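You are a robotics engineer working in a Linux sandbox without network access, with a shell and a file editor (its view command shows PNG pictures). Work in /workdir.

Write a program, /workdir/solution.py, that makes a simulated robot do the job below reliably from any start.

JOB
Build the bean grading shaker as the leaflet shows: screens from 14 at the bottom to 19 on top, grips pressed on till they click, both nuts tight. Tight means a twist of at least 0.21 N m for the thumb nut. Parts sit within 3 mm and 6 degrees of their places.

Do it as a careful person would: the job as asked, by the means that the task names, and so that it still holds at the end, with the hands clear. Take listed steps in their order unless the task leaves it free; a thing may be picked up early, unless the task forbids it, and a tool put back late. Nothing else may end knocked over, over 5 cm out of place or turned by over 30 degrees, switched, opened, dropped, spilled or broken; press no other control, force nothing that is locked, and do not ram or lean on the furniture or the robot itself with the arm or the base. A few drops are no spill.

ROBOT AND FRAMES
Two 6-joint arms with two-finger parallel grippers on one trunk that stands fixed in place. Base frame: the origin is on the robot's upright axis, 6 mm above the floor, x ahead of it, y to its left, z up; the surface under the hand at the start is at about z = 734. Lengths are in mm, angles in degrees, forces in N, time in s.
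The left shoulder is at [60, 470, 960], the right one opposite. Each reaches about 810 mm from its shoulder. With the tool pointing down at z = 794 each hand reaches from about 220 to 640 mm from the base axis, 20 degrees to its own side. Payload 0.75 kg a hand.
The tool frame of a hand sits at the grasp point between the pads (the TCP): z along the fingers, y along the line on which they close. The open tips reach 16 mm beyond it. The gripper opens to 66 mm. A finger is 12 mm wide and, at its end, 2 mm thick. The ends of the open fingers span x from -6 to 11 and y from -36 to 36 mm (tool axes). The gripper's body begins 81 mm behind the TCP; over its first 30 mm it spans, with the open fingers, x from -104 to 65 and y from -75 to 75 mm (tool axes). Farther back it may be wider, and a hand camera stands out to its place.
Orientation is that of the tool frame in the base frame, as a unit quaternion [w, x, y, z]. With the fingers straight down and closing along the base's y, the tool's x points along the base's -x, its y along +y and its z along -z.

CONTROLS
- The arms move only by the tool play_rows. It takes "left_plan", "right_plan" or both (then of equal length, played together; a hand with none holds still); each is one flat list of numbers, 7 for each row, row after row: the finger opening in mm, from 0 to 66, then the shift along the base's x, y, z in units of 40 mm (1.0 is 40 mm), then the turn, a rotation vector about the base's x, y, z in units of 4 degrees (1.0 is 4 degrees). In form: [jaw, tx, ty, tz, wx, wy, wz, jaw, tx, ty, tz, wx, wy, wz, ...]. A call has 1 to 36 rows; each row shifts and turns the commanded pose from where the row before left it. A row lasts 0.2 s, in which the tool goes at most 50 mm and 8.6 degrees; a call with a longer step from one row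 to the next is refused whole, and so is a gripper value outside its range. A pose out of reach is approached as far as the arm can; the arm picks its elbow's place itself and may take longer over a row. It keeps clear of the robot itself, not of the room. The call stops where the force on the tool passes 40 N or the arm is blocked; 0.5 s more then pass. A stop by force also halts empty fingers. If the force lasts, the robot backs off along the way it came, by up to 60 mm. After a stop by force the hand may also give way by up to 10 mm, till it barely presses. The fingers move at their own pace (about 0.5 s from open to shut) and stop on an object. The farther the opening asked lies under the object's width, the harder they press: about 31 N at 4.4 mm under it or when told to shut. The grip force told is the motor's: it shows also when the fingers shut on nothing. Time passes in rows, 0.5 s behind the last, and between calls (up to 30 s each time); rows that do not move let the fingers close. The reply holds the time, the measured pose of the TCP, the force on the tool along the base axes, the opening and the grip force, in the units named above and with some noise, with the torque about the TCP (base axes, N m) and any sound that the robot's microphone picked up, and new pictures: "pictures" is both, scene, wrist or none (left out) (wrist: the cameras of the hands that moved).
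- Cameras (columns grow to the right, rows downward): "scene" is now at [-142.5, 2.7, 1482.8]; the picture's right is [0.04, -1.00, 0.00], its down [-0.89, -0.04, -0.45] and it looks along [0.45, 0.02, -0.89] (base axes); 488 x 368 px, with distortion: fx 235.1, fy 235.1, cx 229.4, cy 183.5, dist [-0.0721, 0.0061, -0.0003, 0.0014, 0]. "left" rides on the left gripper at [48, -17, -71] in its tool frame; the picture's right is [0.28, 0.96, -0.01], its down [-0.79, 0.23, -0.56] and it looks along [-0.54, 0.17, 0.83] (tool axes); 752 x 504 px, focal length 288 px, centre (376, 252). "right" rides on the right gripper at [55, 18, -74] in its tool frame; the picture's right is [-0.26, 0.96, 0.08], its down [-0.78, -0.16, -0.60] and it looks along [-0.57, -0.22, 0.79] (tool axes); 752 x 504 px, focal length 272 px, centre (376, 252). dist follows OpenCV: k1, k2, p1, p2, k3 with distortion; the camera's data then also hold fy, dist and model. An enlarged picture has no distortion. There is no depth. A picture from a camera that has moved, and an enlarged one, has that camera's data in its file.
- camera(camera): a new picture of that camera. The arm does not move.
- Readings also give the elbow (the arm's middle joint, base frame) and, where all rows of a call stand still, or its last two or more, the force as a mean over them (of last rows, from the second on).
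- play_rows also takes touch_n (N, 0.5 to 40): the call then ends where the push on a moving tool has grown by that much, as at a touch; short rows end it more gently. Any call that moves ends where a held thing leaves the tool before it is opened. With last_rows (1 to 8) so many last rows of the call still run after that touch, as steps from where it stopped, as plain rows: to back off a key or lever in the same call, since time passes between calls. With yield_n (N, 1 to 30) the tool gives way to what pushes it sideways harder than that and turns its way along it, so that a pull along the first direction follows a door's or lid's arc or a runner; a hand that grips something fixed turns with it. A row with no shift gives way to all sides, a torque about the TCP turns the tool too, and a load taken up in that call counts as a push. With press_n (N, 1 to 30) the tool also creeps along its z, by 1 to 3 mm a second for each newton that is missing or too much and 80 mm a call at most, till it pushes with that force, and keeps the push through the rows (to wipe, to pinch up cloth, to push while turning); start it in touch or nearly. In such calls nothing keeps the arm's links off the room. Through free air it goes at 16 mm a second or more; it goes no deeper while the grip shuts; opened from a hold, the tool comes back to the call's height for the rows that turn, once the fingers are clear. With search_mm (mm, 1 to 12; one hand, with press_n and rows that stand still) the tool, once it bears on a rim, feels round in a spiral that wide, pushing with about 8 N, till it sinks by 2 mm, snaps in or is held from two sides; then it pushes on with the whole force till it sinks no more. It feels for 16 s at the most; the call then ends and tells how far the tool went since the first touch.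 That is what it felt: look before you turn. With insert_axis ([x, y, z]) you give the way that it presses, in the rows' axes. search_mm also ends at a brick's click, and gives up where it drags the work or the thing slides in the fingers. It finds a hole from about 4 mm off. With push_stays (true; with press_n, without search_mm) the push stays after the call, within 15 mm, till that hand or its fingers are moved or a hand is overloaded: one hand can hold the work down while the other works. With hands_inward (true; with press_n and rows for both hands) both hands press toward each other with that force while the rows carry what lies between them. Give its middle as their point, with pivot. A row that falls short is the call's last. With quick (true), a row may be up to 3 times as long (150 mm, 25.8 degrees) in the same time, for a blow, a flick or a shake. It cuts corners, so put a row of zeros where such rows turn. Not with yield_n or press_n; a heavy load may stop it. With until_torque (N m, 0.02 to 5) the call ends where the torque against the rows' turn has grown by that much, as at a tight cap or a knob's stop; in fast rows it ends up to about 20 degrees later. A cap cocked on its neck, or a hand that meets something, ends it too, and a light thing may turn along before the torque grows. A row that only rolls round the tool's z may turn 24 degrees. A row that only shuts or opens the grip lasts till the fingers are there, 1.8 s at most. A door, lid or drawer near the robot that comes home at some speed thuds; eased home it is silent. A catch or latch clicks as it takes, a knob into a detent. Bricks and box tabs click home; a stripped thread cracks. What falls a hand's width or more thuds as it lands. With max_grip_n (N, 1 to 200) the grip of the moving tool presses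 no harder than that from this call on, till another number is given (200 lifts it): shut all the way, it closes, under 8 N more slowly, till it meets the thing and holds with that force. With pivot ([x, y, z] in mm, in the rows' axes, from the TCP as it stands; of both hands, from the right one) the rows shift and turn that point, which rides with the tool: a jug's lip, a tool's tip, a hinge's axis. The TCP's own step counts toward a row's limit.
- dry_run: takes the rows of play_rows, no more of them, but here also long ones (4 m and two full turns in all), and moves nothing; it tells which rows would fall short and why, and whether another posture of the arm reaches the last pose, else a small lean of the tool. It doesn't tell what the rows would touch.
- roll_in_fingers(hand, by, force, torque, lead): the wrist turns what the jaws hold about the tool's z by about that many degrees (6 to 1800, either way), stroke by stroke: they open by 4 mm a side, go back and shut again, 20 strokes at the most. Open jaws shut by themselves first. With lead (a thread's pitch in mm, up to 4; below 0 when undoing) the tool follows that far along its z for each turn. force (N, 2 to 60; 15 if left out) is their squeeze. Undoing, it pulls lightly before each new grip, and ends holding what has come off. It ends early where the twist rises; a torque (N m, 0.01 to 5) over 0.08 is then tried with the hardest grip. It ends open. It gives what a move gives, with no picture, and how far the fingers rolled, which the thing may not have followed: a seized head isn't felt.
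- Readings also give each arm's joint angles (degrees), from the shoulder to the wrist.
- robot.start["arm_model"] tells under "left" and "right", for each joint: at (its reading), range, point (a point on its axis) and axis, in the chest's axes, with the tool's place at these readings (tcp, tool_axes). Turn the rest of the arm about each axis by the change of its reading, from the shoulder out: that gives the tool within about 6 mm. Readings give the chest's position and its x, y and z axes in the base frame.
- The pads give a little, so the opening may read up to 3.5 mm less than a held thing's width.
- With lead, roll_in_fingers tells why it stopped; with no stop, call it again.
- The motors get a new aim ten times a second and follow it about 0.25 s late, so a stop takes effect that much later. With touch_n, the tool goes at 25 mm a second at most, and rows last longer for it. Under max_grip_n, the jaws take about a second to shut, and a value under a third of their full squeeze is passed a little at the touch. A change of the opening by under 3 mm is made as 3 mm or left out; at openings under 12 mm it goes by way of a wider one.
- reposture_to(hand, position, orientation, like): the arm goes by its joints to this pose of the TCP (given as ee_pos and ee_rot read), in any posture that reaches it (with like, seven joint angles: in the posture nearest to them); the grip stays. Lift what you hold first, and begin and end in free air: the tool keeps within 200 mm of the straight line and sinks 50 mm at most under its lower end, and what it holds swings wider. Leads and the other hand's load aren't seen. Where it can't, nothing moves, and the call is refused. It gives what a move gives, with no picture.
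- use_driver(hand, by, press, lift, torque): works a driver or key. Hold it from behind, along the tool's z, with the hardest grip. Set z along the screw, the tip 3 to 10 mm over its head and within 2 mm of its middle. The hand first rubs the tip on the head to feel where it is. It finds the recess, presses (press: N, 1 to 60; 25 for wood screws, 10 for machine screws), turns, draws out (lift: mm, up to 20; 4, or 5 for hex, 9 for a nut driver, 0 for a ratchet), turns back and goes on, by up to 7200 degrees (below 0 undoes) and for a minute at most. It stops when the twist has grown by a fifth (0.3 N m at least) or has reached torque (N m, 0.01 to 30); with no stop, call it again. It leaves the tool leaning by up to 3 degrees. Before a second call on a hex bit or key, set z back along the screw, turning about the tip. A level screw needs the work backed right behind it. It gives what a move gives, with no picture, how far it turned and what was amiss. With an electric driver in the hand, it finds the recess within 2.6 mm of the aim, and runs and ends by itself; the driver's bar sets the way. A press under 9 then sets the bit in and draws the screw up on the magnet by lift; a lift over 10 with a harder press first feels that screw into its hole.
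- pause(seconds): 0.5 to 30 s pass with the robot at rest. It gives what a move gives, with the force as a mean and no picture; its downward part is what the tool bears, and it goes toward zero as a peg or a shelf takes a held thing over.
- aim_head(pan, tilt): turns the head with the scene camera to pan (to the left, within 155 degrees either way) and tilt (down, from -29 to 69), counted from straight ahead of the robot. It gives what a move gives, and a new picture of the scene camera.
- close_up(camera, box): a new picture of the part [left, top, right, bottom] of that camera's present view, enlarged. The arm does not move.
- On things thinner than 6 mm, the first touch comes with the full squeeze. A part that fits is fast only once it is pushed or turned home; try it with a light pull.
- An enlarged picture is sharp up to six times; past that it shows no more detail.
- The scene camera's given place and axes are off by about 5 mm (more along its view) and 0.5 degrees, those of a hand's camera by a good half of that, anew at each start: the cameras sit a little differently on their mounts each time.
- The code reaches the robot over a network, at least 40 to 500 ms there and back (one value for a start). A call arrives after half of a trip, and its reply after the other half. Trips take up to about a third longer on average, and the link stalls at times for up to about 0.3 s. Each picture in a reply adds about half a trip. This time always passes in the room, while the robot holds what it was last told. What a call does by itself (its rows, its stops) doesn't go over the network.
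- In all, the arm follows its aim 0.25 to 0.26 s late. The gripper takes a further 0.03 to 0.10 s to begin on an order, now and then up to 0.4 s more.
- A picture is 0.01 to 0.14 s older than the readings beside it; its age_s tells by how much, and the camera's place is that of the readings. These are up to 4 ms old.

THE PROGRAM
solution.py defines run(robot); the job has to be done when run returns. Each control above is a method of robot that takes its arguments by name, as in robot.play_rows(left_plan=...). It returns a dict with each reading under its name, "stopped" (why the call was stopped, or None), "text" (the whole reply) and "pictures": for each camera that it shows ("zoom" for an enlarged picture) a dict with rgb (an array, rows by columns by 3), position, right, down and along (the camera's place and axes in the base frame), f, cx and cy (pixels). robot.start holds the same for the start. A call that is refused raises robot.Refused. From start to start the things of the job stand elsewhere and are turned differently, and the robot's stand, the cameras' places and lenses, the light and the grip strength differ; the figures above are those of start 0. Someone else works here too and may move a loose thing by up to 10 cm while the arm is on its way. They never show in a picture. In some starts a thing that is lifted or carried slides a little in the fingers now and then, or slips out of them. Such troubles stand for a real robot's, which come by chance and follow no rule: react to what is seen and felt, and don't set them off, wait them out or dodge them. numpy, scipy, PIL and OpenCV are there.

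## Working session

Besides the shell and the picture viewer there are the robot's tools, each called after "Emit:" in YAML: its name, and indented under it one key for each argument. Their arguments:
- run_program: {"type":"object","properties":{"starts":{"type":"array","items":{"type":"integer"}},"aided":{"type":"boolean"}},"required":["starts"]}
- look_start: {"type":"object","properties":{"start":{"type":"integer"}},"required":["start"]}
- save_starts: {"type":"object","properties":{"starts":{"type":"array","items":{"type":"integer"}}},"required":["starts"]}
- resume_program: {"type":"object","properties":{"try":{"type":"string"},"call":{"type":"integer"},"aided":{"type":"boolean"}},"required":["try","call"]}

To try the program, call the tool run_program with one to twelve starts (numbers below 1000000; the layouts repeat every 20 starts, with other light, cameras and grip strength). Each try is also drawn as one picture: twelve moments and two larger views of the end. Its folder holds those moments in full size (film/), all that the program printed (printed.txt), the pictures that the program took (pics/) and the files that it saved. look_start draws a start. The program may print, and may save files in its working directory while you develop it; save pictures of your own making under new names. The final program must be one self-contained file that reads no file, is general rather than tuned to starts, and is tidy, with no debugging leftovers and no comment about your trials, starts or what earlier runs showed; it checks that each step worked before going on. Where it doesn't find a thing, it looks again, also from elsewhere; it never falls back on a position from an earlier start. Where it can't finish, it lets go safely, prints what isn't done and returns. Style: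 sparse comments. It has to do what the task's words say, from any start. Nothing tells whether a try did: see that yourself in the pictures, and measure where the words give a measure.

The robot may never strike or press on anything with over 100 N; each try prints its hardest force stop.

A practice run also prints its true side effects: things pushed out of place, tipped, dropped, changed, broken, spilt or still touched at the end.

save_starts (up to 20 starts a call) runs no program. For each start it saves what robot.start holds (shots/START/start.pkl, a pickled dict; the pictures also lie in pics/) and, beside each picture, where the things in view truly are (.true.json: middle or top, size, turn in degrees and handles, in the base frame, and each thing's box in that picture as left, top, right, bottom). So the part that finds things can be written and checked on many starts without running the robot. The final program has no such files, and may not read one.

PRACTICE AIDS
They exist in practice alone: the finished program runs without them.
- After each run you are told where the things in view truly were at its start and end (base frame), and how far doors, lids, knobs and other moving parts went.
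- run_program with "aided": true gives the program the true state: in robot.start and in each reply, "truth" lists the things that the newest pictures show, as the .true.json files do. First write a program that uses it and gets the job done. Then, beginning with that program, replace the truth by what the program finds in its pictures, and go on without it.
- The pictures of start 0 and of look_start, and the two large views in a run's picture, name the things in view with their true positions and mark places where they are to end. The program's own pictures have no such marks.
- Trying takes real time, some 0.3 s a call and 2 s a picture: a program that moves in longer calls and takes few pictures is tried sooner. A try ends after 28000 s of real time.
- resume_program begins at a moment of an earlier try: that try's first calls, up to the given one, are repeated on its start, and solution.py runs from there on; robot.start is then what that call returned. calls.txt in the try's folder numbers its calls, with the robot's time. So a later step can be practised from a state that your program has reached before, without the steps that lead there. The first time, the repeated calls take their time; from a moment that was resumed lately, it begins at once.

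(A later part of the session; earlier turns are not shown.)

```bash
cd /workdir && cat src/a_kin.py src/b_vision.py
```

```text
from contextlib import suppress
from functools import cached_property
from itertools import product

import cv2
import numpy as np
from scipy.ndimage import binary_erosion, binary_opening
from scipy.sparse.csgraph import dijkstra
from scipy.spatial import ConvexHull, KDTree
from scipy.spatial.distance import cdist
from scipy.spatial.transform import Rotation

X, Y, Z = np.eye(3)
rad, deg = np.radians, np.degrees
norm, inv = np.linalg.norm, np.linalg.inv


def unit(v):
    v = np.asarray(v, float)
    return v / np.maximum(norm(v, axis=-1, keepdims=True), 1e-12)


def rot(vec):
    return Rotation.from_rotvec(vec).as_matrix()


def rotvec(R):
    return Rotation.from_matrix(R[:3, :3]).as_rotvec()


def pose(p=(0, 0, 0), R=None):
    T = np.eye(4)
    T[:3, 3] = p
    if R is not None:
        T[:3, :3] = R
    return T


def apply(T, P):
    return np.asarray(P, float) @ T[:3, :3].T + T[:3, 3]


def rz(a):
    c, s = np.cos(a), np.sin(a)
    return np.array([[c, -s, 0], [s, c, 0], [0, 0, 1]])


def ry(a):
    c, s = np.cos(a), np.sin(a)
    return np.array([[c, 0, s], [0, 1, 0], [-s, 0, c]])


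DOWN = ry(np.pi)


def wrap(a):
    return (a + np.pi) % (2 * np.pi) - np.pi


def blend(A, B, t):
    return pose(A[:3, 3] + t * (B[:3, 3] - A[:3, 3]), rot(t * rotvec(B[:3, :3] @ A[:3, :3].T)) @ A[:3, :3])


def gap(A, B):
    """Distance in mm and angle in degrees between two poses."""
    return norm(A[:3, 3] - B[:3, 3]), deg(norm(rotvec(A[:3, :3] @ B[:3, :3].T)))


def shifted(T, d):
    return pose(T[:3, 3] + d, T[:3, :3])


UPPER, FORE, HAND, CRANK = 305.85, 300.0, 199.85, rad(11.227)
Q_MIN, Q_MAX = rad([-110, -80, 24, -130, 12, -175]), rad([110, 72, 160, 130, 126, 175])
SHOULDER = {'left': np.array([60., 470, 960]), 'right': np.array([60., -470, 960])}


def chain(side, q):
    """Elbow, wrist, tool pose and joint axes for six joint angles."""
    A = rz(q[0])
    B = A @ ry(q[1] + q[2])
    C = B @ rz(q[3]) @ ry(q[4])
    elbow = SHOULDER[side] + UPPER * (A @ ry(q[1] + CRANK))[:, 2]
    wrist = elbow + FORE * B[:, 2]
    axes = np.array([Z, A[:, 1], A[:, 1], B[:, 2], C[:, 1], C[:, 2]])
    return elbow, wrist, pose(wrist + HAND * C[:, 2], C @ rz(q[5])), axes


def forward(side, q):
    return chain(side, q)[2]


def jacobian(side, q):
    elbow, wrist, T, axes = chain(side, q)
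    points = np.array([SHOULDER[side], SHOULDER[side], elbow, wrist, wrist, wrist])
    return np.vstack([np.cross(axes, T[:3, 3] - points).T, axes.T])


def carry(frame, about):
    """Turns a small world motion about one pose's origin into a motion in another pose's axes."""
    R, d = frame[:3, :3].T, frame[:3, 3] - about[:3, 3]
    return np.block([[R, R @ np.cross(np.eye(3), d).T], [0 * R, R]])


def allowed(q, margin):
    return bool(np.all((q > Q_MIN + rad(margin)) & (q < Q_MAX - rad(margin))))


def inverse(side, T, margin=0.0):
    """Joint angles with the elbow up and the wrist unflipped; with a margin, None where they are out of range."""
    w = T[:3, 3] - HAND * T[:3, 2] - SHOULDER[side]
    bend = np.arccos(np.clip((w @ w - UPPER ** 2 - FORE ** 2) / (2 * UPPER * FORE), -1, 1))
    q0 = np.arctan2(w[1], w[0])
    q1 = np.arctan2(np.hypot(w[0], w[1]), w[2]) - np.arctan2(FORE * np.sin(bend), UPPER + FORE * np.cos(bend)) - CRANK
    q2 = bend + CRANK
    M = (rz(q0) @ ry(q1 + q2)).T @ T[:3, :3]
    q = np.array([q0, q1, q2, np.arctan2(M[1, 2], M[0, 2]), np.arccos(np.clip(M[2, 2], -1, 1)),
                  np.arctan2(M[2, 1], -M[2, 0])])
    return q if margin is None or allowed(q, margin) else None

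# ---------------------------------------------------------------- shapes and edge fitting

def along(a, b, step):
    n = max(1, int(norm(b - a) / step))
    t = (np.arange(n)[:, None] + .5) / n
    return a + t * (b - a), np.tile(unit(b - a), (n, 1))


class Lathe:
    """A solid of revolution; profile rows are (radius, height, makes a visible crease)."""

    def __init__(self, profile, x=0.0):
        self.profile = np.array(profile, float)
        self.at = np.array([x, 0, 0.])
        r, z = self.profile[:, :2].T
        self.middle = self.at + Z * (z.min() + z.max()) / 2
        self.reach = np.hypot(r.max(), np.ptp(z) / 2)

    def edges(self, eye, step):
        out = []
        e = eye - self.at
        for r, z, crease in self.profile:
            if crease:
                a = np.linspace(0, 2 * np.pi, max(10, int(2 * np.pi * r / step)), endpoint=False)
                c, s = np.cos(a), np.sin(a)
                out.append((self.at + np.c_[r * c, r * s, z + 0 * a], np.c_[-s, c, 0 * a]))
        for (r0, z0, _), (r1, z1, _) in zip(self.profile, self.profile[1:]):
            if z1 - z0 < .3 * step:
                continue
            c = (r0 + (r1 - r0) / (z1 - z0) * (e[2] - z0)) / max(np.hypot(e[0], e[1]), 1e-6)
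            for sign in (-1, 1) if abs(c) < .97 else ():
                a = np.arctan2(e[1], e[0]) + sign * np.arccos(c)
                u = np.array([np.cos(a), np.sin(a), 0])
                out.append(along(self.at + r0 * u + z0 * Z, self.at + r1 * u + z1 * Z, step))
        return out

    def blocks(self, P, D, grow):
        P = P - self.at
        hit = np.zeros(len(P), bool)
        least = .5 / norm(D, axis=1)
        with np.errstate(all='ignore'):
            for (r0, z0, _), (r1, z1, _) in zip(self.profile, self.profile[1:]):
                if z0 == z1:
                    t = (z0 - P[:, 2]) / D[:, 2]
                    r = norm(P[:, :2] + t[:, None] * D[:, :2], axis=1)
                    hit |= (t > least) & (t < 1) & (r > min(r0, r1)) & (r < max(r0, r1))
                    continue
                k = (r1 - r0) / (z1 - z0)
                r = r0 + k * (P[:, 2] - z0) + np.sign(z1 - z0) * grow
                a = D[:, 0] ** 2 + D[:, 1] ** 2 - (k * D[:, 2]) ** 2
                b = P[:, 0] * D[:, 0] + P[:, 1] * D[:, 1] - r * k * D[:, 2]
                root = np.sqrt(b * b - a * (P[:, 0] ** 2 + P[:, 1] ** 2 - r * r))
                for t in ((-b - root) / a, (-b + root) / a):
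                    z = P[:, 2] + t * D[:, 2]
                    hit |= (t > least) & (t < 1) & (z > min(z0, z1)) & (z < max(z0, z1))
        return hit

    def cloud(self, step):
        out = [np.zeros((0, 3))]
        for a, b in zip(self.profile, self.profile[1:]):
            if b[1] > a[1]:
                for r, z in np.linspace(a[:2], b[:2], 2 + int((b[1] - a[1]) / step))[int(a[1] > 0):]:
                    t = np.linspace(0, 2 * np.pi, max(6, int(2 * np.pi * r / step)), endpoint=False)
                    out.append(self.at + np.c_[r * np.cos(t), r * np.sin(t), z + 0 * t])
        return np.vstack(out)


class Hull:
    """A convex solid; lines are its visible edges as pairs of corner numbers."""

    def __init__(self, corners, lines=()):
        self.corners = np.array(corners, float)
        self.lines = lines
        self.planes = np.unique(ConvexHull(self.corners).equations.round(5), axis=0)
        self.middle = (self.corners.min(0) + self.corners.max(0)) / 2
        self.reach = norm(self.corners - self.middle, axis=1).max()

    def edges(self, eye, step):
        return [along(self.corners[i], self.corners[j], step) for i, j in self.lines]

    def distance(self, P):
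        return (P @ self.planes[:, :3].T + self.planes[:, 3]).max(1)

    def blocks(self, P, D, grow):
        if self.distance(P[:1] + D[:1])[0] < 8:
            return np.zeros(len(P), bool)
        d = P @ self.planes[:, :3].T + self.planes[:, 3] - grow
        v = D @ self.planes[:, :3].T + 1e-12
        t = -d / v
        return np.where(v < 0, t, 0).max(1).clip(0) < np.where(v > 0, t, 1).min(1).clip(None, 1)

    def cloud(self, step):
        return np.vstack([self.corners] + [P for P, _ in self.edges(None, step)])


BOX_LINES = [(i, i + k) for i in range(8) for k in (1, 2, 4) if not i & k]


def box(xs, ys, zs, lines=()):
    return Hull([(x, y, z) for x in xs for y in ys for z in zs], lines)


class Frame:
    def __init__(self, T, parent=None, shapes=(), name=''):
        self.local, self.parent, self.shapes, self.name = T, parent, shapes, name

    @property
    def T(self):
        return self.local if self.parent is None else self.parent.T @ self.local

    @T.setter
    def T(self, T):
        self.local = T if self.parent is None else inv(self.parent.T) @ T

    @property
    def p(self):
        return self.T[:3, 3].copy()

    def attach(self, parent):
        T = self.T
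        self.parent = parent
        self.T = T

    def rides_on(self, other):
        return self is other or (self.parent is not None and self.parent.rides_on(other))


class View(Frame):
    """A picture, fixed to the frame of its camera."""

    def __init__(self, picture, camera, blockers=()):
        super().__init__(np.eye(4), camera)
        self.blockers = blockers
        self.rgb = np.ascontiguousarray(picture['rgb'])
        self.smooth = cv2.GaussianBlur(self.rgb.astype(np.float32), (0, 0), .7)
        self.f = float(picture['f'])
        self.centre = np.array([picture['cx'] - .5, picture['cy'] - .5], np.float32)
        self.size = np.array(self.rgb.shape[1::-1])

    def freeze(self):
        """Keeps the picture where it was taken when the robot moves on."""
        self.attach(None)
        self.blockers = [Frame(inv(self.T) @ b.T, self, b.shapes) for b in self.blockers]
        return self

    def pixels(self, C):
        return self.f * C[..., :2] / np.maximum(C[..., 2:], 1) + self.centre

    def project(self, P):
        return self.pixels(apply(inv(self.T), P))

    def inside(self, uv, border=3):
        return np.all((uv > border) & (uv < self.size - 1 - border), axis=-1)

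    def on_level(self, uv, z):
        d = (np.asarray(uv, float) - self.centre) / self.f
        d = np.concatenate([d, np.ones_like(d[..., :1])], -1) @ self.T[:3, :3].T
        return self.p + d * ((z - self.p[2]) / d[..., 2:])

    def colours(self, uv):
        uv = np.asarray(uv, np.float32)
        flat = uv.reshape(-1, uv.shape[-2], 2)
        out = cv2.remap(self.smooth, flat, None, cv2.INTER_LINEAR, borderMode=cv2.BORDER_REPLICATE)
        return out.reshape(*uv.shape[:-1], 3)

    @cached_property
    def edge_map(self):
        """How far each pixel is from an edge, for eight edge directions."""
        root = np.sqrt(self.smooth + 12) * 22
        gx, gy = cv2.Sobel(root, -1, 1, 0) / 8, cv2.Sobel(root, -1, 0, 1) / 8
        best = np.argmax(gx * gx + gy * gy, 2)[..., None]
        gx, gy = np.take_along_axis(gx, best, 2)[..., 0], np.take_along_axis(gy, best, 2)[..., 0]
        low = max(1.5, 2.5 * np.median(np.hypot(gx, gy)))
        edge = cv2.Canny((gx * 50).astype(np.int16), (gy * 50).astype(np.int16), 50 * low, 90 * low, None, True) > 0
        angle = np.arctan2(gy, gx)
        masks = [edge & (np.abs(np.sin(angle - k * np.pi / 8)) < .33) for k in range(8)]
        return np.array([cv2.distanceTransform((~m).astype(np.uint8), cv2.DIST_L2, 3) for m in masks], np.float16)

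    def nearness(self, uv, normal, spread):
        way = np.round(np.arctan2(normal[:, 1], normal[:, 0]) * 8 / np.pi).astype(int) % 8
        u, v = (uv[..., 0] + .5).astype(np.int32), (uv[..., 1] + .5).astype(np.int32)
        uc, vc = u.clip(0, self.size[0] - 1), v.clip(0, self.size[1] - 1)
        return np.where((u == uc) & (v == vc), 1 / (1 + (self.edge_map[way, vc, uc].astype(np.float32) / spread) ** 2), .35)


def unhidden(view, P, bodies):
    eye = view.p
    ok = view.inside(view.project(P)) & ((P - eye) @ view.T[:3, 2] > 15)
    for body in dict.fromkeys([*bodies, *view.blockers]) if ok.any() else ():
        back = inv(body.T)
        Q = apply(back, P)
        D = apply(back, eye) - Q
        for s in body.shapes:
            t = (np.sum((s.middle - Q) * D, 1) / np.sum(D * D, 1)).clip(0, 1)
            near = np.flatnonzero(ok & (norm(Q + t[:, None] * D - s.middle, axis=1) < s.reach + 1))
            if len(near):
                ok[near] = ~s.blocks(Q[near], D[near], -.03)
    return ok


def outline(view, body, others, spacing):
    """The body's unhidden edge points in the world, with their pixels and normals in the picture."""
    T = body.T
    e = apply(inv(T), view.p)
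    lines = [line for s in body.shapes for line in s.edges(e, max(.6, spacing * norm(e - s.middle) / view.f))]
    P = apply(T, np.vstack([a for a, _ in lines]))
    ok = unhidden(view, P, [body, *others])
    P, tangent = P[ok], np.vstack([b for _, b in lines])[ok] @ T[:3, :3].T
    uv = view.project(P)
    return P, uv, unit((view.project(P + .1 * tangent) - uv)[:, ::-1] * [1, -1])


def edge_candidates(view, uv, normal, reach, keep=5):
    """Offsets along each normal at which the colour changes, and how clearly."""
    s = np.arange(-reach - 1.5, reach + 1.6, .5)
    line = uv[:, None] + s[:, None] * normal[:, None]
    side = (normal[:, ::-1] * [1, -1])[:, None]
    c = sum(view.colours(line + k * side) for k in (-1.3, 0, 1.3)) / 3
    g = norm(c[:, 2:] - c[:, :-2], axis=2)
    clear = g * np.sqrt(130 / (c[:, 1:-1].mean(2) + 20))
    lo, mid, hi = g[:, :-2], g[:, 1:-1], g[:, 2:]
    peak = (mid > lo) & (mid >= hi)
    offset = s[2:-2] + .25 * (lo - hi) / np.minimum(lo - 2 * mid + hi, -1e-6) * peak
    strength = np.where(peak, (clear[:, 1:-1] - 2.5).clip(0), 0)
    best = np.argsort(-strength, 1)[:, :keep]
    strength = np.take_along_axis(strength, best, 1)
    return np.take_along_axis(offset, best, 1), strength / (strength + 6)


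class Free:
    """A frame that a fit may move, with its spread in mm and degrees along the axes of `about`."""

    def __init__(self, frame, mm, degrees, about=None):
        self.frame, self.first = frame, frame.local
        self.offset = np.eye(4) if about is None else inv(frame.T) @ about
        self.sigma = np.r_[np.ones(3) * mm, rad(np.ones(3) * degrees)] + 1e-6
        self.x = np.zeros(6)

    def set(self, x):
        self.x = x
        self.frame.local = self.first @ self.offset @ pose(x[:3], rot(x[3:])) @ inv(self.offset)

    def sign(self, view, body):
        return int(body.rides_on(self.frame)) - int(view.rides_on(self.frame))

    def slopes(self, P, g):
        A = self.frame.T @ self.offset
        R = A[:3, :3] @ rot(-self.x[3:])
        return np.c_[g @ R, np.cross(P - A[:3, 3], g) @ R]


def fit(pairs, frees, others, reaches=(6, 2.5), spacing=4):
    """Moves the free frames till the bodies' edges lie on the pictures' edges; returns their covariance."""
    prior = 1 / np.concatenate([f.sigma for f in frees]) ** 2
    H = np.diag(prior)
    for reach in reaches:
        seen = []
        for view, body in pairs:
            P, uv, n = outline(view, body, others, spacing)
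            if len(P):
                offset, strength = edge_candidates(view, uv, n, reach)
                strength /= 1 + len(P) * (.04 * view.f / norm(P.mean(0) - view.p)) ** 2
                seen.append((view, body, apply(inv(body.T), P), n, np.sum(uv * n, 1)[:, None] + offset, strength))
        for width in np.geomspace(reach * .6, max(.5, reach * .2), 5):
            x = np.concatenate([f.x for f in frees])
            H, b = np.diag(prior), -prior * x
            for view, body, local, n, targets, strength in seen:
                P, V = apply(body.T, local), view.T
                C = apply(inv(V), P)
                miss = targets - np.sum(view.pixels(C) * n, 1)[:, None]
                weight = strength / (1 + (miss / width) ** 2 / 2) ** 2
                pick = np.argmax(weight, 1)[:, None]
                miss, weight = np.take_along_axis(miss, pick, 1)[:, 0], np.take_along_axis(weight, pick, 1)[:, 0]
                depth = np.maximum(C[:, 2:], 10)
                g = (np.c_[n, -np.sum(n * C[:, :2] / depth, 1)] * view.f / depth) @ V[:3, :3].T
                signs = [f.sign(view, body) for f in frees]
                columns = np.flatnonzero(np.repeat(signs, 6))
                if len(columns):
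                    J = np.hstack([s * f.slopes(P, g) for s, f in zip(signs, frees) if s])
                    H[np.ix_(columns, columns)] += J.T @ (J * weight[:, None])
                    b[columns] += J.T @ (weight * miss)
            for f, part in zip(frees, (x + np.linalg.solve(H, b)).reshape(-1, 6)):
                f.set(part)
    return np.linalg.inv(H)


def support(pairs, others, within=1.3):
    """The share of the expected edge points that the pictures confirm, and their number."""
    good = []
    for view, body in pairs:
        P, uv, n = outline(view, body, others, 3)
        if len(P):
            offset, strength = edge_candidates(view, uv, n, within + 1, 2)
            good.append(((np.abs(offset) < within) & (strength > .2)).any(1))
    good = np.concatenate(good) if good else np.zeros(0)
    return (good.mean() if len(good) else 0.0), len(good)


def search(pairs, free, others, tries=3000, points=260, seed=0):
    """A coarse search over one frame's whole spread, by annealed sampling."""
    rng = np.random.default_rng(seed)
    free.set(np.zeros(6))
    A = free.frame.T @ free.offset
    groups = {}
    for view, body in pairs:
        if free.sign(view, body):
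            P, _, n = outline(view, body, others, 4)
            groups.setdefault((view, free.sign(view, body)), []).append(np.c_[apply(inv(A), P), n])
    groups = {key: np.vstack(rows) for key, rows in groups.items()}
    total = sum(len(rows) for rows in groups.values())
    if total < 8:
        return 0.0
    groups = {key: rows[rng.random(len(rows)) < points / total].astype(np.float32) for key, rows in groups.items()}
    total = sum(len(rows) for rows in groups.values())
    x = rng.normal(size=(tries, 6)) * free.sigma
    x[0] = 0
    for spread in (10, 7, 5, 3.5, 2.5, 1.8, 1.5):
        R = rot(x[:, 3:])
        score = np.zeros(len(x))
        for (view, sign), rows in groups.items():
            M = inv(view.T) @ A
            turn = R if sign > 0 else R.transpose(0, 2, 1)
            move = x[:, :3] if sign > 0 else -np.einsum('kij,kj->ki', turn, x[:, :3])
            C = rows[:, :3] @ (M[:3, :3] @ turn).transpose(0, 2, 1).astype(np.float32)
            C += apply(M, move)[:, None].astype(np.float32)
            score += view.nearness(view.pixels(C), rows[:, 3:], spread).sum(1) / total
        score -= .002 * np.sum((x / free.sigma) ** 2, 1)
        order = np.argsort(-score)
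        best, top = x[order[0]], score[order[0]]
        elite = x[order[:tries // 40]]
        a, b, c = rng.integers(len(elite), size=(3, tries // 2))
        x = elite[a] + (elite[b] - elite[c]) * rng.uniform(0, .6, (len(a), 1))
        x = np.vstack([elite, x + rng.normal(size=x.shape) * free.sigma * .012 * spread])
    free.set(best)
    return top
```

```bash
cd /workdir && cat src/c_parts.py src/d_arm.py
```

```text
# ---------------------------------------------------------------- the kit and the hand

ROD_X, ROD_TOP, ROD_STEP, PIN_X, PIN_TOP, BOARD = 65.6, 278.8, 238.0, 100.2, 37.6, 15.9
RIM, WALL, DRUM, SPIGOT = 47.9, 2.2, 34.7, 7.2
PROFILES = {
    'screen': [(0, 0, 0), (43, 0, 0), (45, SPIGOT, 0), (RIM, SPIGOT, 1), (RIM, DRUM, 1), (RIM - WALL, DRUM, 1),
               (RIM - WALL, 9.4, 1), (0, 9.4, 0)],
    'pan': [(0, 0, 0), (43, 0, 0), (45, SPIGOT, 0), (RIM, SPIGOT, 1), (RIM, DRUM, 1), (46.1, DRUM, 1),
            (46.1, 8.3, 0), (0, 8.3, 0)],
    'lid': [(0, 0, 0), (43, 0, 0), (45, SPIGOT, 0), (RIM, SPIGOT, 0), (RIM, 10.4, 1), (11.1, 10.4, 1),
            (11.1, 30.2, 1), (0, 30.2, 0)],
    'buffer': [(3.9, 0, 0), (10.45, 0, 1), (10.45, 14.8, 1), (3.9, 14.8, 1), (3.9, 0, 0)],
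    'nut': [(3.7, 0, 0), (13.35, 0, 1), (13.35, 14.9, 1), (3.7, 14.9, 1), (3.7, 0, 0)],
    'grip': [(0, 20, 0), (4.8, 20, 0), (4.8, 0, 1), (12.5, 0, 1), (12.5, 24, 0), (15.5, 29, 0), (15.5, 43, 0),
             (12, 48, 1), (0, 48, 0)],
    'ring': [(48.4, BOARD, 0), (48.4, 25, 1), (45.6, 25, 1), (45.6, BOARD, 0)],
    'rod': [(6.65, BOARD, 0), (6.65, ROD_STEP, 1), (3.6, ROD_STEP, 1), (3.6, ROD_TOP - .9, 0), (2.7, ROD_TOP, 1),
            (0, ROD_TOP, 0)],
    'pin': [(4.75, BOARD, 0), (4.75, PIN_TOP - 2.4, 0), (3.3, PIN_TOP, 1), (0, PIN_TOP, 0)],
    'hole': [(4.3, 13, 1), (4.3, 0, 0)]}


def shapes_of(kind, scale):
    def lathe(name, x=0.0):
        return Lathe(np.array(PROFILES[name]) * [scale, scale, 1], x * scale)

    def slab(x, y, z):
        return box(*np.array([(-x, x), (-y, y), (0, z)]) * scale, BOX_LINES)

    if kind == 'bar':
        return [slab(81.7, 12.55, 13), lathe('hole', -ROD_X), lathe('hole', ROD_X)]
    if kind == 'base':
        return [slab(120.2, 59.2, BOARD), lathe('ring'), lathe('rod', -ROD_X), lathe('rod', ROD_X),
                lathe('pin', -PIN_X), lathe('pin', PIN_X)]
    return [lathe(kind)]


KIT = [('pan', 'catch pan', 'pale'), ('screen', 'screen 14', 'blue'), ('screen', 'screen 15', 'red'),
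       ('screen', 'screen 16', 'yellow'), ('screen', 'screen 17', 'green'), ('screen', 'screen 18', 'dark'),
       ('screen', 'screen 19', 'pale'), ('base', 'base', 'wood'), ('lid', 'lid', 'pale'), ('bar', 'clamp bar', 'pale'),
       ('grip', 'grip', 'dark'), ('grip', 'grip', 'dark'), ('buffer', 'buffer', 'red'), ('buffer', 'buffer', 'red'),
       ('nut', 'thumb nut', 'yellow'), ('nut', 'thumb nut', 'yellow')]
LOOSE_FITS = ('pan', 'screen', 'lid', 'bar')
TABLE = 738.0  # The work frame is laid through the table top; each arm's place in it is measured.


def rings(*rows):
    a = np.linspace(0, 2 * np.pi, 24, endpoint=False)
    return np.vstack([np.c_[r * np.cos(a), r * np.sin(a), z + 0 * a] for r, z in rows])


# Points that show a part's own colour, and points that are much darker.
SKINS = {
    'pan': (rings((48, 14), (48, 30), (45.4, 18), (45.4, 29)), None),
    'screen': (rings((48, 14), (48, 30), (45.4, 18), (45.4, 29)), None),
    'base': (rings((20, 16), (35, 16), (55, 16)), None),
    'lid': (rings((28, 10.5), (40, 10.5)), rings((6, 30.3))),
    'bar': (np.array([(x, y, 13.1) for x in range(-50, 51, 10) for y in (-6, 6)]), None),
    'grip': (rings((12.6, 7), (12.6, 17), (15.6, 34), (15.6, 41), (8, 48.1)), None),
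    'buffer': (rings((7.5, 14.9), (10.5, 8)), rings((1.5, 14.9))),
    'nut': (rings((9, 15), (13.4, 8)), rings((1.5, 15)))}


# The width between the pads, and how high over a part's foot the fingertips stay.
HOLDS = {'pan': (WALL, 14), 'screen': (WALL, 14), 'lid': (22.2, 13.5), 'bar': (25.1, 2), 'grip': (31, 26),
         'buffer': (20.9, 2.5), 'nut': (26.7, 2.5)}


class Part(Frame):
    def __init__(self, kind, name, colour, scale, T):
        super().__init__(T)
        self.kind, self.name, self.colour = kind, name, colour
        self.sure = {'nut': .75, 'buffer': .75, 'base': .45, 'bar': .55}.get(kind, .6)
        self.squeeze = 5 if kind == 'buffer' else 200  # A hard grip pinches the rubber's bore shut.
        self.hold, self.turned = None, 0.0
        self.resize(scale)

    def resize(self, scale):
        self.scale, self.shapes = scale, shapes_of(self.kind, scale)
        self.points = np.vstack([s.cloud(6) for s in self.shapes])
        self.height = self.points[:, 2].max()
        self.radius = np.abs(self.points[:, 1]).max()
        self.width = HOLDS.get(self.kind, (0,))[0] * scale
        self.hull = self.shapes[0] if self.kind == 'bar' else prism(self.radius, (0, self.height))

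    @property
    def middle(self):
        return apply(self.T, Z * self.height / 2)

    def footing(self, spots):
        """How far spots on the table lie outside the part's outline."""
        d = (spots - self.middle) * [1, 1, 0]
        half = self.points[:, 0].max() - self.radius
        return norm(d - np.outer(np.clip(d @ self.T[:3, 0], -half, half), self.T[:3, 0]), axis=1) - self.radius

    def resting(self, tilt, yaw):
        """The pose in which it lies on a top at height 0, with its middle over the origin."""
        R = rz(rad(yaw)) @ rot(X * rad(tilt))
        middle = R[:, 2] * self.height / 2
        return pose([-middle[0], -middle[1], -(self.points @ R[2]).min()], R)

    def rests(self, fallen=False):
        if self.kind == 'base':
            return [self.resting(0, yaw) for yaw in range(-135, -44, 3)]
        if self.kind == 'bar':
            return [shifted(self.resting(0, yaw), (3 if fallen else 5) * Z) for yaw in range(-180, 0, 4)]
        if self.kind == 'grip':
            return [self.resting(0, 0), self.resting(180, 0)] + [self.resting(84, yaw) for yaw in range(0, 360, 15)]
        if self.kind in ('nut', 'buffer') and fallen:
            return [self.resting(0, 0)] + [self.resting(90, yaw) for yaw in range(-170, 0, 20)]
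        return [self.resting(0, 0)]

    def sliding(self, mm, degrees):
        """Its freedom on the table; the bar may also lean on its ribs."""
        lean = self.kind == 'bar'
        return Free(self, [mm, mm, lean * min(mm, 4)], [lean * degrees, lean * degrees, degrees], pose(self.middle))


def finger(sign):
    rows = [(16, -4, 10.5, -.3, 2.5), (-30, -19, 19, 3.8, 23), (-50, -27, 28, 5.8, 27), (-72, -20, 20, 8, 27)]
    return Hull([(x, sign * y, z) for z, x0, x1, y0, y1 in rows for x in (x0, x1) for y in (y0, y1)])


def prism(radius, zs):
    a = np.arange(12) * np.pi / 6
    return Hull([(x, y, z) for x, y in 1.02 * radius * np.c_[np.cos(a), np.sin(a)] for z in zs])


def hand_body(mount):
    lens = apply(mount, box((-14, 14), (-14, 14), (-24, -1)).corners)
    arm = [(x, mount[1, 3] + y, -108) for x in (20, 60) for y in (-12, 12)]
    motor = [(x, y, z) for x, z in ((20, -94), (20, -143), (-104, -94), (-120, -111), (-120, -143)) for y in (-25, 25)]
    return [box((-22, 22), (-77, 77), (-95, -72)), box((-36, 33), (-77, 77), (-103, -93)),
            Hull(motor), prism(45, (-235, -140)), Hull(np.vstack([lens, arm]))]


# ---------------------------------------------------------------- one arm

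# Spread of the joint offsets, the sag, the camera's mount and the shoulder's place against the work.
ERROR_SPREAD = np.r_[rad([.8, 1, 1, 2.2, 2.5, 2.5]), rad([.01, .3, .5, 2, 2, 2]), 3, 3, 3, rad([.3, .3, .3]),
                     8, 8, 10, rad([.3, .3, .6])]
STIFFNESS = 1000 * np.array([43, 265, 227, 35, 37, 10.])
WORK = pose([450, 0, 800])


def camera_pose(picture):
    U, _, V = np.linalg.svd(np.array([picture['right'], picture['down'], picture['along']]).T)
    return pose(picture['position'], U @ V)


def read_pose(reply, side):
    return pose(reply[side + '_ee_pos'], Rotation.from_quat(np.roll(reply[side + '_ee_rot'], -1)).as_matrix())


def twist(x):
    return pose(x[:3], rot(x[3:6]))


def own_weight(side, q):
    elbow, wrist, T, axes = chain(side, q)
    S = SHOULDER[side]
    levers = np.array([.3 * S + .7 * elbow, (elbow + wrist) / 2, apply(T, [-8, 0, -115])])[:, None] \
        - [S, S, elbow, wrist, wrist, wrist]
    masses = np.array([[.8] * 2 + [0] * 4, [.75] * 3 + [0] * 3, [.9] * 6])
    return 9.81e-3 * np.sum(masses * (levers[..., 0] * axes[:, 1] - levers[..., 1] * axes[:, 0]), 0)


def friction_band(side, q):
    """How far the command has to lead each joint to move it backward (first row) or forward."""
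    load = own_weight(side, q)
    middle = -load * [0, .185, .1, 1.2, .3, 0]
    half = [.13, .32, .4, .1, .13, .2] + np.abs(load) * [0, .088, 0, 0, 0, 0]
    return rad([middle - half, middle + half])


def forearm_pose(tool, q):
    return pose(apply(tool, -HAND * Z), rz(q[0]) @ ry(q[1] + q[2] + np.pi))


class Trouble(Exception):
    pass


class Arm:
    def __init__(self, robot, side):
        self.robot, self.side, self.sign = robot, side, 1 if side == 'left' else -1
        self.mount = inv(read_pose(robot.start, side)) @ camera_pose(robot.start['pictures'][side])
        self.tool = Frame(np.eye(4), None, hand_body(self.mount))
        self.fingers = [Frame(np.eye(4), self.tool, [finger(sign)]) for sign in (-1, 1)]
        self.camera = Frame(self.mount, self.tool)
        self.error, self.sightings, self.trim = np.zeros(24), [], np.eye(4)
        self.forearm = Frame(np.eye(4), None, [prism(42, (0, 115)), prism(28, (115, FORE))])
        self.links = [self.tool, self.forearm, *self.fingers]
        self.jaw, self.held, self.bias, self.heard = 66.0, None, np.zeros(6), ''
        self.corners = np.vstack([s.corners for link in (self.tool, *self.fingers) for s in link.shapes])
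        self.home = pose([330, 470 * self.sign, 1080], rz(rad(-65 * self.sign)) @ DOWN)
        self.aim = self.other = None
        self.read(robot.start)

    @property
    def parked(self):
        return gap(self.home, self.tool.T)[0] < 45

    def sync(self):
        """Makes the commanded pose the measured one."""
        self.aim = read_pose(self.reply, self.side)
        position, orientation, like = (self.reply[self.side + key] for key in ('_ee_pos', '_ee_rot', '_joint angles'))
        with suppress(self.robot.Refused):
            self.read(self.robot.reposture_to(hand=self.side, position=position, orientation=orientation, like=like))

    def read(self, reply):
        self.reply = reply
        self.heard += str(reply.get('heard') or '')
        self.q = inverse(self.side, read_pose(reply, self.side), None)
        self.width = reply[self.side + '_gripper_width']
        self.force, self.moment = (np.array(reply[self.side + key]) for key in ('_ft_force', '_moment'))
        self.tool.T = self.place(self.q)
        self.forearm.T = forearm_pose(self.tool.T, self.q)
        for frame, sign in zip(self.fingers, (-1, 1)):
            frame.local = pose(sign * Y * self.width / 2)

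    def modelled(self, q):
        e = self.error
        return WORK @ twist(e[18:]) @ inv(WORK) @ forward(self.side, q + e[:6] + e[6:12] * own_weight(self.side, q))

    def place(self, q):
        """Where the tool truly is at these joint readings."""
        return self.trim @ self.modelled(q)

    def solve(self, T, margin=4):
        """The joint readings at which the tool truly is at T, or None."""
        e = self.error
        q = inverse(self.side, WORK @ inv(self.trim @ WORK @ twist(e[18:])) @ T, margin - 5)
        if q is None:
            return None
        q = q - e[:6]
        q = q - e[6:12] * own_weight(self.side, q - e[6:12] * own_weight(self.side, q))
        return q if allowed(q, margin) else None

    def calibrate(self):
        """Fits the error model to the camera poses seen so far; returns the misfit."""
        for _ in range(5):
            H, b = np.diag(ERROR_SPREAD ** -2), -self.error / ERROR_SPREAD ** 2
            misfit = -b @ self.error
            for age, (q, seen, covariance) in enumerate(reversed(self.sightings)):
                T = self.modelled(q)
                C = T @ self.mount @ twist(self.error[12:])
                miss = inv(C) @ seen.T
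                miss = np.r_[miss[:3, 3], rotvec(miss)]
                J = carry(C, T) @ jacobian(self.side, q + self.error[:6])
                J = np.hstack([J, J * own_weight(self.side, q), np.eye(6), carry(C, WORK)])
                weight = np.linalg.inv(covariance + np.diag([.7] * 3 + [rad(.17)] * 3) ** 2 * (1 + age / 20))
                size = miss @ weight @ miss
                weight /= 1 + size / 20 if self.error.any() else 1
                H, b, misfit = H + J.T @ weight @ J, b + J.T @ weight @ miss, misfit + 20 * np.log1p(size / 20)
            self.error = self.error + np.linalg.solve(H, b)
        self.camera.local, self.trim = self.mount @ twist(self.error[12:]), np.eye(4)
        self.tool.T = self.place(self.q)
        return misfit

    def rows(self, poses):
        rows = []
        for T in poses:
            mm, degrees = gap(T, self.aim)
            n = int(max(mm / 48, degrees / 8.3)) + 1
            shift = np.round((T[:3, 3] - self.aim[:3, 3]) / n, 1)
            turn = np.round(deg(rotvec(T[:3, :3] @ self.aim[:3, :3].T)) / n, 2)
            rows += [[self.jaw, *shift / 40, *turn / 4]] * n
            self.aim = pose(self.aim[:3, 3] + n * shift, rot(n * rad(turn)) @ self.aim[:3, :3])
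        return rows

    def play(self, rows, **options):
        for i in range(0, len(rows), 36):
            plan = {self.side + '_plan': [float(v) for row in rows[i:i + 36] for v in row]}
            self.read(self.robot.play_rows(**plan, **options))
            fault = self.reply['stopped'] or ('out of reach' in self.reply['text'] and f'the {self.side} arm fell short')
            if fault:
                self.aim = self.other.aim = None  # A stop resets the commanded poses of both arms.
                raise Trouble(fault)

    def follow(self, path, pace=25, free=True, push=0):
        """Moves through joint waypoints, leading each joint by its friction band and by a downward push in N."""
        if not path:
            return
        if self.aim is None:
            self.sync()
        steps = [self.q]
        for goal in path:
            move = jacobian(self.side, (steps[-1] + goal) / 2) @ (goal - steps[-1])
            length = max(norm(move[:3]), 4.5 * deg(norm(move[3:])))
            steps += list(np.linspace(steps[-1], goal, int(length / pace) + 2)[1:])
        for _ in range(int(np.log2(1 + min(length, pace) / 6))):
            steps.insert(-1, (steps[-2] + steps[-1]) / 2)
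        poses = []
        for a, b in zip(steps, steps[1:]):
            way = np.sign(b - a) * (np.abs(b - a) > rad([.02, .02, .03, .08, .08, .15]))
            band = friction_band(self.side, b)
            lead = np.select([way < 0, way > 0], band, band.mean(0)) - push * jacobian(self.side, b)[2] / STIFFNESS
            poses.append(forward(self.side, b + self.bias + lead))
        self.play(self.rows(poses + poses[-1:]))
        if free:
            self.bias = (self.bias + .35 * (steps[-1] - self.q).clip(-rad(.6), rad(.6))).clip(-rad(3), rad(3))

    def path(self, poses):
        """Joint waypoints through these poses, as far as the arm gets without swinging a joint round."""
        path = [self.q]
        for T in poses:
            q = self.solve(T, -3)
            if q is None or np.abs(q - path[-1]).max() > 1.5:
                break
            path.append(q)
        return path[1:]

    def line(self, T, whole=True):
        mm, degrees = gap(self.tool.T, T)
        n = int(max(mm, 3 * degrees) / 15) + 1
        path = self.path([blend(self.tool.T, T, (k + 1) / n) for k in range(n)])
        if whole and len(path) < n:
            raise Trouble('a pose is out of reach')
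        return path

    def settle(self, T, within=1.0, tries=4):
        """Goes straight to T and corrects till the readings agree."""
        for _ in range(tries):
            if norm((T[:3, 3] - self.tool.p) * [1, 1, .4]) < within and gap(T, self.tool.T)[1] < .4 + .5 * within:
                break
            self.follow(self.line(T), 15)

    def lower(self, T, start, end, slack=4):
        """Goes down from `start` to `end` mm over T in short steps; returns whether the tool kept up."""
        for height in [*np.arange(start, end + 1, -9), end]:
            self.follow(self.line(shifted(T, height * Z)), 5, False)
            if self.tool.p[2] - T[2, 3] > height + slack:
                return False
        return True

    def leave(self, shifts):
        """Goes through these shifts from where the tool is, as far as the arm reaches."""
        T = self.tool.T
        for shift in shifts:
            self.follow(self.line(shifted(T, shift), False), 15)

    def grip(self, opening, squeeze=200):
        self.jaw = float(np.clip(opening, 0, 66))
        self.play([[self.jaw, 0, 0, 0, 0, 0, 0]] * (2 if squeeze > 30 else 10), max_grip_n=squeeze)

    def stroke(self, axis, pieces, opening, wary):
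        """Turns what it grips piece by piece, lets go and turns back; returns the jaw's changes and the greatest twist."""
        hold, back, changes, twists = inv(axis) @ self.tool.T, [self.q], [], []
        for angles in pieces:
            path, width = self.path([axis @ pose(R=rz(-rad(a))) @ hold for a in angles]), self.width
            self.follow(path, 25, False, 4)
            back += path
            changes.append(self.width - width)
            twists.append(self.moment @ self.tool.T[:3, 2] / self.tool.T[2, 2])
            if wary and (abs(changes[-1]) > .05 or twists[-1] > .26):
                break
        self.grip(opening)
        self.follow(back[::-1], 36)
        return changes, max(twists)

    def has(self, part):
        return self.jaw == 0 and max(.7, part.width - 4.5) < self.width < part.width + 3
```

```bash
cd /workdir && cat src/e_find.py src/f_cell.py
```

```text
# ---------------------------------------------------------------- finding the parts

def stitch(views, f=950.):
    """One picture from several enlargements by the same camera."""
    low = np.min([-v.centre / v.f for v in views], 0) * f
    size = (np.max([(v.size - v.centre) / v.f for v in views], 0) * f - low).astype(int)
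    total = np.zeros((size[1], size[0], 4), np.float32)
    for v in views:
        ramps = [np.minimum(np.arange(n) + .1, n - .9 - np.arange(n)).clip(0, 40) for n in v.size[::-1]]
        weight = np.outer(*ramps)[..., None] ** 2
        M = np.c_[np.eye(2) * f / v.f, -v.centre * f / v.f - low]
        total += cv2.warpAffine(np.dstack([v.rgb * weight, weight]).astype(np.float32), M, tuple(size.tolist()),
                                borderMode=cv2.BORDER_REPLICATE)
    rgb = (total[..., :3] / total[..., 3:] + .5).astype(np.uint8)
    return View({'rgb': rgb, 'f': f, 'cx': .5 - low[0], 'cy': .5 - low[1]}, views[0].parent)


HUES = {'red': (-30, 23, .36), 'yellow': (27, 70, .38), 'green': (90, 175, .21), 'blue': (190, 255, .27),
        'wood': (-5, 42, .14)}


def coloured(rgb, grey, colour):
    """Which pixels have the named colour, judged against the grey of the table."""
    hsv = cv2.cvtColor((rgb / grey).astype(np.float32).reshape(1, -1, 3), cv2.COLOR_RGB2HSV)
    hue, saturation, value = hsv.reshape(rgb.shape).T
    if colour == 'dark':
        return ((value < .66) & (saturation < .45)).T
    if colour == 'pale':
        return ((value > .45) & (saturation < .3)).T
    low, high, least = HUES[colour]
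    return (((hue - low) % 360 < high - low) & (saturation > least)).T


def table_spots(step, far=780, left=540):
    return np.array(list(product(np.arange(200, far, step), np.arange(-600, left, step), [TABLE])))


def table_grey(view):
    spots = table_spots(15)
    spots = spots[np.all(np.abs(spots[:, :2] - [470, -30]) < [200, 300], 1)]
    seen = unhidden(view, spots, [])
    return np.median(view.colours(view.project(spots[seen] if seen.any() else spots)), 0)


def likeness(view, grey, part, others):
    """How well the colours at the part's place agree with the part, from 0 to 1."""
    def sample(points):
        P = apply(part.T, points * part.scale)
        P = P[unhidden(view, P, [part, *others])]
        return view.colours(view.project(P)) if len(P) > 3 else None

    skin, mark = SKINS[part.kind]
    skin = sample(skin)
    if skin is None:
        return 0.0
    share = coloured(skin, grey, part.colour).mean()
    mark = None if mark is None or part.T[2, 2] < .7 else sample(mark)
    if mark is not None:
        share *= np.interp(np.median(mark.max(1)) / np.percentile(skin.max(1), 70), [.6, .85], [1, 0])
    floor = sample(rings(*[(r, 9.5) for r in range(22, 38, 2)])) if part.kind in ('screen', 'pan') else None
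    if floor is not None:
        low, high = np.percentile(floor.mean(1), [12, 80])
        share *= (low < .7 * high) == (part.kind == 'screen')
    return share


def scan(view, grey, part, others, fallen):
    """The resting poses whose outline and colour suit the picture best."""
    spots = table_spots(4 if part.radius > 20 else 2.5)
    skin = SKINS[part.kind][0][::5] if part.radius > 20 else rings((6, 14))[::4]
    uv = view.project(spots[:, None] + skin * part.scale).round().astype(int).clip(0, view.size - 1)
    hits = coloured(view.smooth, grey, part.colour)[uv[..., 1], uv[..., 0]]
    spots = spots[(hits.mean(1) > .45) & view.inside(view.project(spots))]
    for other in others:
        spots = spots[other.footing(spots) > .7 * part.radius]
    found, cells = [], (spots[:, :2] // 160) @ [100, 1]
    for cell in np.unique(cells):
        here = spots[cells == cell]
        middle = here.mean(0)
        for rest in part.rests(fallen):
            part.T = shifted(rest, middle)
            P, _, normal = outline(view, part, [], {'base': 20, 'bar': 12}.get(part.kind, 3 + part.radius / 8))
            if len(P) > 10:
                score = view.nearness(view.project(P + (here - middle)[:, None]), normal, 3).mean(1)
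                found += [(score[i], shifted(rest, here[i])) for i in peaks(score, here, 3)]
    found.sort(key=lambda item: -item[0])
    ends = np.array([apply(T, [(0, 0, 0), (0, 0, part.height)]).ravel() for _, T in found])
    return [found[i][1] for i in peaks(np.array([score for score, _ in found]), ends, 10)]


def peaks(score, places, count):
    score, out = score.copy(), []
    while len(out) < count and np.any(score > 0):
        out.append(np.argmax(score))
        score[norm(places - places[out[-1]], axis=1) < 14] = 0
    return out


def find(view, part, others, fallen=False, foreign=lambda part: False):
    """Puts the part where the picture shows it; returns how sure that is, from 0 to 1."""
    grey, best = table_grey(view), (0.0, part.T)
    for T in scan(view, grey, part, others, fallen):
        part.T = T
        if likeness(view, grey, part, others) < .25:
            continue
        fit([(view, part)], [part.sliding(4, 6)], others, (5, 2.5), 3)
        T = part.T
        if foreign(part):
            continue
        if part.radius > 20:
            fit([(view, part)], [Free(part, 8, 0)], others, (4, 2.5), 3)
        share, count = support([(view, part)], others)
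        best = max(best, (share * min(1, count / 25) * min(1, likeness(view, grey, part, others) / .78), T),
                   key=lambda item: item[0])
    part.T = best[1]
    return best[0]


def clutter(view, parts, side_views=()):
    """Points on all else that stands there, as tall as the pictures let it be, and the spots that aren't bare table."""
    def morph(mask, how, size):
        return cv2.morphologyEx(mask.astype(np.uint8), how, cv2.getStructuringElement(cv2.MORPH_ELLIPSE, (size, size)))

    def fill(mask, uv, value):
        cv2.fillConvexPoly(mask, cv2.convexHull(np.int32(uv)), value)

    spots = table_spots(9, 850, 800)
    grid = spots.reshape(len(np.unique(spots[:, 0])), -1, 1, 3) + np.arange(0, 290, 9)[:, None] * Z
    u, v = np.moveaxis(view.project(grid).round().astype(int).clip(0, view.size - 1), -1, 0)
    apart = np.min([part.footing(spots) for part in parts], 0).reshape(*grid.shape[:2], 1)
    plain = coloured(view.smooth, table_grey(view), 'pale')
    edges = view.edge_map.min(0) < 1
    labels = cv2.connectedComponents(morph(plain & ~edges, cv2.MORPH_ERODE, 7))[1]
    beside = np.bincount(labels[v, u][..., :1][np.abs(apart - 14) < 5], minlength=labels.max() + 1)
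    top = np.argwhere((beside[labels] > 30) & (labels > 0))[:, ::-1]
    table, wider, known = np.zeros((3, *plain.shape), np.uint8)
    fill(table, top, 1)
    fill(wider, np.vstack([top, top * [0, 1], top * [.85, 0]]), 1)
    for part in sorted(parts, key=lambda p: p.kind == 'bar'):
        ribs = part.kind == 'bar'
        for shape in part.shapes[:1] if ribs else part.shapes:
            fill(known, view.project(apply(part.T, shape.cloud(5) * ([1.3, 3.5, 1] if ribs else 1))), 1 + ribs)
    unknown = morph(known, cv2.MORPH_DILATE, 11) == 0
    busy = morph(morph(edges & unknown, cv2.MORPH_CLOSE, 27) & unknown, cv2.MORPH_OPEN, 15)
    filled = np.cumprod(busy[v, u], 2) * morph(wider, cv2.MORPH_ERODE, 15)[v, u][..., :1] * (apart > 30) > 0
    for side in side_views:
        tall = filled & (grid[..., 2] > TABLE + 45) & ~filled[..., -1:]
        tall[tall] = unhidden(side, grid[tall], parts)
        column, row = side.project(grid[tall]).round().astype(int).T
        filled[tall] = side.edge_map.min(0)[row, column] * norm(grid[tall] - side.p, axis=1) / side.f < 14
    filled = binary_opening(np.cumprod(filled, 2), np.ones((2, 2, 3)))
    uneven = (table == 0) | (busy > 0) | (known == 2) | (unknown & ~plain)
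    return grid[filled & ~binary_erosion(filled, border_value=1)], grid[:, :, 0][uneven[v, u][..., 0]]


# ---------------------------------------------------------------- looking

class Cell:
    """The robot, and the table as far as it has been seen."""

    def __init__(self, robot):
        self.robot = robot
        self.arms = [Arm(robot, side) for side in SHOULDER]
        self.arms[1].other, self.arms[0].other = self.arms
        self.links = [link for arm in self.arms for link in arm.links]
        self.parts, self.scale, self.clutter = [], 1.0, np.zeros((0, 3))
        self.head = self.whole = self.base = self.first = self.uneven = None
        self.seats, self.rng = [], np.random.default_rng(0)

    def aim_head(self, pan, tilt):
        self.whole = self.robot.aim_head(pan=pan, tilt=tilt)['pictures']['scene']
        self.head = Frame(camera_pose(self.whole))

    def enlarge(self, point, span, arm=None):
        """An enlarged picture, `span` mm high at the point, from the head or from a hand."""
        camera, whole = (arm.camera, self.robot.start['pictures'][arm.side]) if arm else (self.head, self.whole)
        C = apply(inv(camera.T), point)
        x = C[:2] / max(C[2], 1)
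        k1, k2 = whole.get('dist', (0, 0))[:2]
        size = np.array(whole['rgb'].shape[1::-1])
        half = size / 2 * np.clip(span * whole['f'] / max(C[2], 1) / size[1], 1 / 6, .9)
        c = x * (1 + k1 * (x @ x) + k2 * (x @ x) ** 2) * whole['f'] + [whole['cx'], whole['cy']]
        c = c.clip(half, size - half)
        reply = self.robot.close_up(camera=arm.side if arm else 'scene', box=[int(v) for v in (*c - half, *c + half)])
        return View(reply['pictures']['zoom'], camera, self.links)

    def hand_view(self, arm):
        return View(self.robot.camera(camera=arm.side)['pictures'][arm.side], arm.camera, self.links)

    def overview(self):
        return stitch([self.enlarge(apply(self.head.T, [x, y, 1000]), 400) for y in (-130, 190) for x in (-470, 10, 490)])

    def rescale(self, k, views=()):
        foot = np.r_[self.head.p[:2], TABLE]
        for frame in [self.head, *self.parts, *views]:
            frame.T = shifted(frame.T, (k - 1) * (frame.p - foot))
        self.scale *= k
        for part in self.parts:
            part.resize(self.scale)

    def gauge(self, view):
        """Takes a first size of the kit from the coloured screens."""
        def score(scale):
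            return sum(find(view, Part(*row, scale, np.eye(4)), []) for row in KIT[1:5])

        self.scale = max(np.arange(.94, 1.07, .02), key=score)
        self.recognise(view, KIT[:7])
        height = self.head.p[2] - TABLE
        frees = [Free(self.head, [0, 0, 10], 0, pose(self.head.p))] + [p.sliding(10, 0) for p in self.parts]
        fit([(view, p) for p in self.parts], frees, self.parts, (4, 3, 2.5))
        self.rescale(height / (self.head.p[2] - TABLE))

    def recognise(self, view, rows=KIT, fallen=False):
        """Adds the parts of the kit that the picture shows."""
        for row in rows:
            if sum(p.name == row[1] for p in self.parts) < KIT.count(row):
                part = Part(*row, self.scale, np.eye(4))
                if find(view, part, self.parts, fallen, self.foreign) > part.sure:
                    self.parts.append(part)
                    self.base = part if part.kind == 'base' else self.base

    def foreign(self, part):
        """Whether this is a look-alike that has lain there from the start."""
        if self.first is None:
            return False
        view, places = self.first
        return (cdist([part.middle], places).min() > 15 and support([(view, part)], [], 1.8)[0] > .6
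                and likeness(view, table_grey(view), part, []) > .3)

    def register(self, arm, view, mm, degrees):
        """Finds where a hand camera truly was for a frozen view and learns the arm's errors from it."""
        pairs = [(view, p) for p in self.parts]
        first, best = view.T, (0.0,)
        for seed in range(3):
            view.T = first
            search(pairs, Free(view, mm, degrees, arm.tool.T @ pose([0, 0, -150])), self.parts, 5000, seed=seed)
            covariance = fit(pairs, [Free(view, 5, 1)], self.parts)
            best = max(best, (support(pairs, self.parts)[0], view.T, covariance), key=lambda item: item[0])
            if best[0] > .7:
                break
        if best[0] < .55:
            return False
        view.T = best[1]
        arm.sightings.append((arm.q, view, best[2]))
        arm.calibrate()
        return True

    def adjust(self, overview):
        """Fits the parts and all views together, then takes the kit's size from the arms' travel."""
        views = [view for arm in self.arms for _, view, _ in arm.sightings]
        frees = [Free(self.head, [0, 0, 10], [.7, .7, 0], WORK)] + [Free(v, 5, 1) for v in views]
        fit(list(product([overview] + views, self.parts)), frees + [p.sliding(5, 5) for p in self.parts],
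            self.parts, (4, 2.5, 2), 5)
        misfits = []
        for k in (.99, 1, 1.01):
            self.rescale(k, views)
            misfits.append(sum(arm.calibrate() for arm in self.arms))
            self.rescale(1 / k, views)
        a, b, _ = np.polyfit([-.01, 0, .01], misfits, 2)
        self.rescale(1 + np.clip(-b / (2 * max(a, 1)), -.04, .04), views)
        return [arm.calibrate() for arm in self.arms]

    def locate(self, views, part, mm, degrees, frees=()):
        """Fits a part, the base and further frames to the views; returns how well the part shows, and the covariance."""
        own = [(view, part) for view in views]
        free = Free(part, mm, degrees, pose(part.middle, part.parent and part.parent.T[:3, :3]))
        play = [Free(p, [.5, .5, 0], 0) for p in self.shaker() if p is not part and p.kind in LOOSE_FITS]
        frees, best = [*frees, free, self.base.sliding(1.5, .7), *play], (-1,)
        first = [f.x for f in frees]
        for seed in range(3):
            for f, x in zip(frees, first):
                f.set(x)
            if seed:
                search(own, free, self.parts, seed=seed)
            covariance = fit(list(product(views, self.parts)), frees, self.parts, (5 if seed else 11, 4, 2.5))
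            share, count = support(own, self.parts, 1.8)
            best = max(best, (share * (count > 20), [f.x for f in frees], covariance), key=lambda item: item[0])
            if best[0] > .8:
                break
        for f, x in zip(frees, best[1]):
            f.set(x)
        return best[0], best[2]

    def measure(self, arm, part, mm, degrees, spans=(), learn=True):
        """Finds the tool, the base and a part in fresh pictures; returns how well they confirm the part."""
        hand = self.hand_view(arm)
        views = [hand] + [self.enlarge(part.middle, span, camera) for span, camera in zip(spans, (None, arm))]
        fixed = [(hand, p) for p in self.parts if p is not part]
        tool = Free(arm.tool, 2, .5, arm.camera.T)
        if support(fixed, self.parts, 3)[0] < .65:
            tool = Free(arm.tool, 4, 1.5, arm.camera.T)
            search(fixed, tool, self.parts)
        fit(fixed, [tool], self.parts, (6, 3), 6)
        share, covariance = self.locate(views, part, mm, degrees, [tool])
        seen = arm.tool.T
        if learn and support(fixed, self.parts)[0] > .6:
            arm.sightings.append((arm.q, Frame(arm.camera.T), covariance[:6, :6]))
            camera, load = arm.camera.T, part.T
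            arm.calibrate()
            seen = arm.tool.T = camera @ inv(arm.camera.local)
            part.T = load
        arm.trim = seen @ inv(arm.modelled(arm.q))
        steady, count = support(list(product(views, self.shaker())), self.parts, 2.5)
        if spans and count > 60 and steady < .5:
            raise Trouble('the base is not where it was')
        return share

    def shaker(self):
        return [p for p in self.parts if p.rides_on(self.base)]

    def shows(self, view, part):
        """Whether the picture confirms the part or, where it is mostly hidden, cannot deny it."""
        share, count = support([(view, part)], self.parts, 1.8)
        hidden = count <= .5 * support([(view, part)], [])[1]
        return hidden or (share > .6 and likeness(view, table_grey(view), part, self.parts) > .3)

    def follow_base(self, view):
        pairs, first = [(view, p) for p in self.shaker()], self.base.T
        fit(pairs, [self.base.sliding(2, 1)], self.parts)
        best = (support(pairs, self.parts, 1.8)[0], self.base.T)
        for seed in range(6):
            if best[0] < .8 - .03 * seed:
                self.base.T = first
                search(pairs, self.base.sliding(10 + 12 * seed, 4 + 4 * seed), self.parts, 8000, seed=seed)
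                fit(pairs, [self.base.sliding(5, 3)], self.parts)
                best = max(best, (support(pairs, self.parts, 1.8)[0], self.base.T), key=lambda item: item[0])
        self.base.T = best[1]

    def review(self, view):
        """Finds the loose parts again that have moved or fallen."""
        lost = [p for p in self.parts if not p.rides_on(self.base) and not self.shows(view, p)]
        self.parts = [p for p in self.parts if p not in lost]
        self.recognise(view, KIT, True)
        for part in lost:
            if part.kind in LOOSE_FITS and all(p.name != part.name for p in self.parts):
                part.T = pose([*part.p[:2], TABLE + 10], part.T[:3, :3])
                self.parts.append(part)
                if self.locate([view], part, [25, 25, 6], [12, 12, 20])[0] < .7 or not self.shows(view, part):
                    self.parts.remove(part)
```

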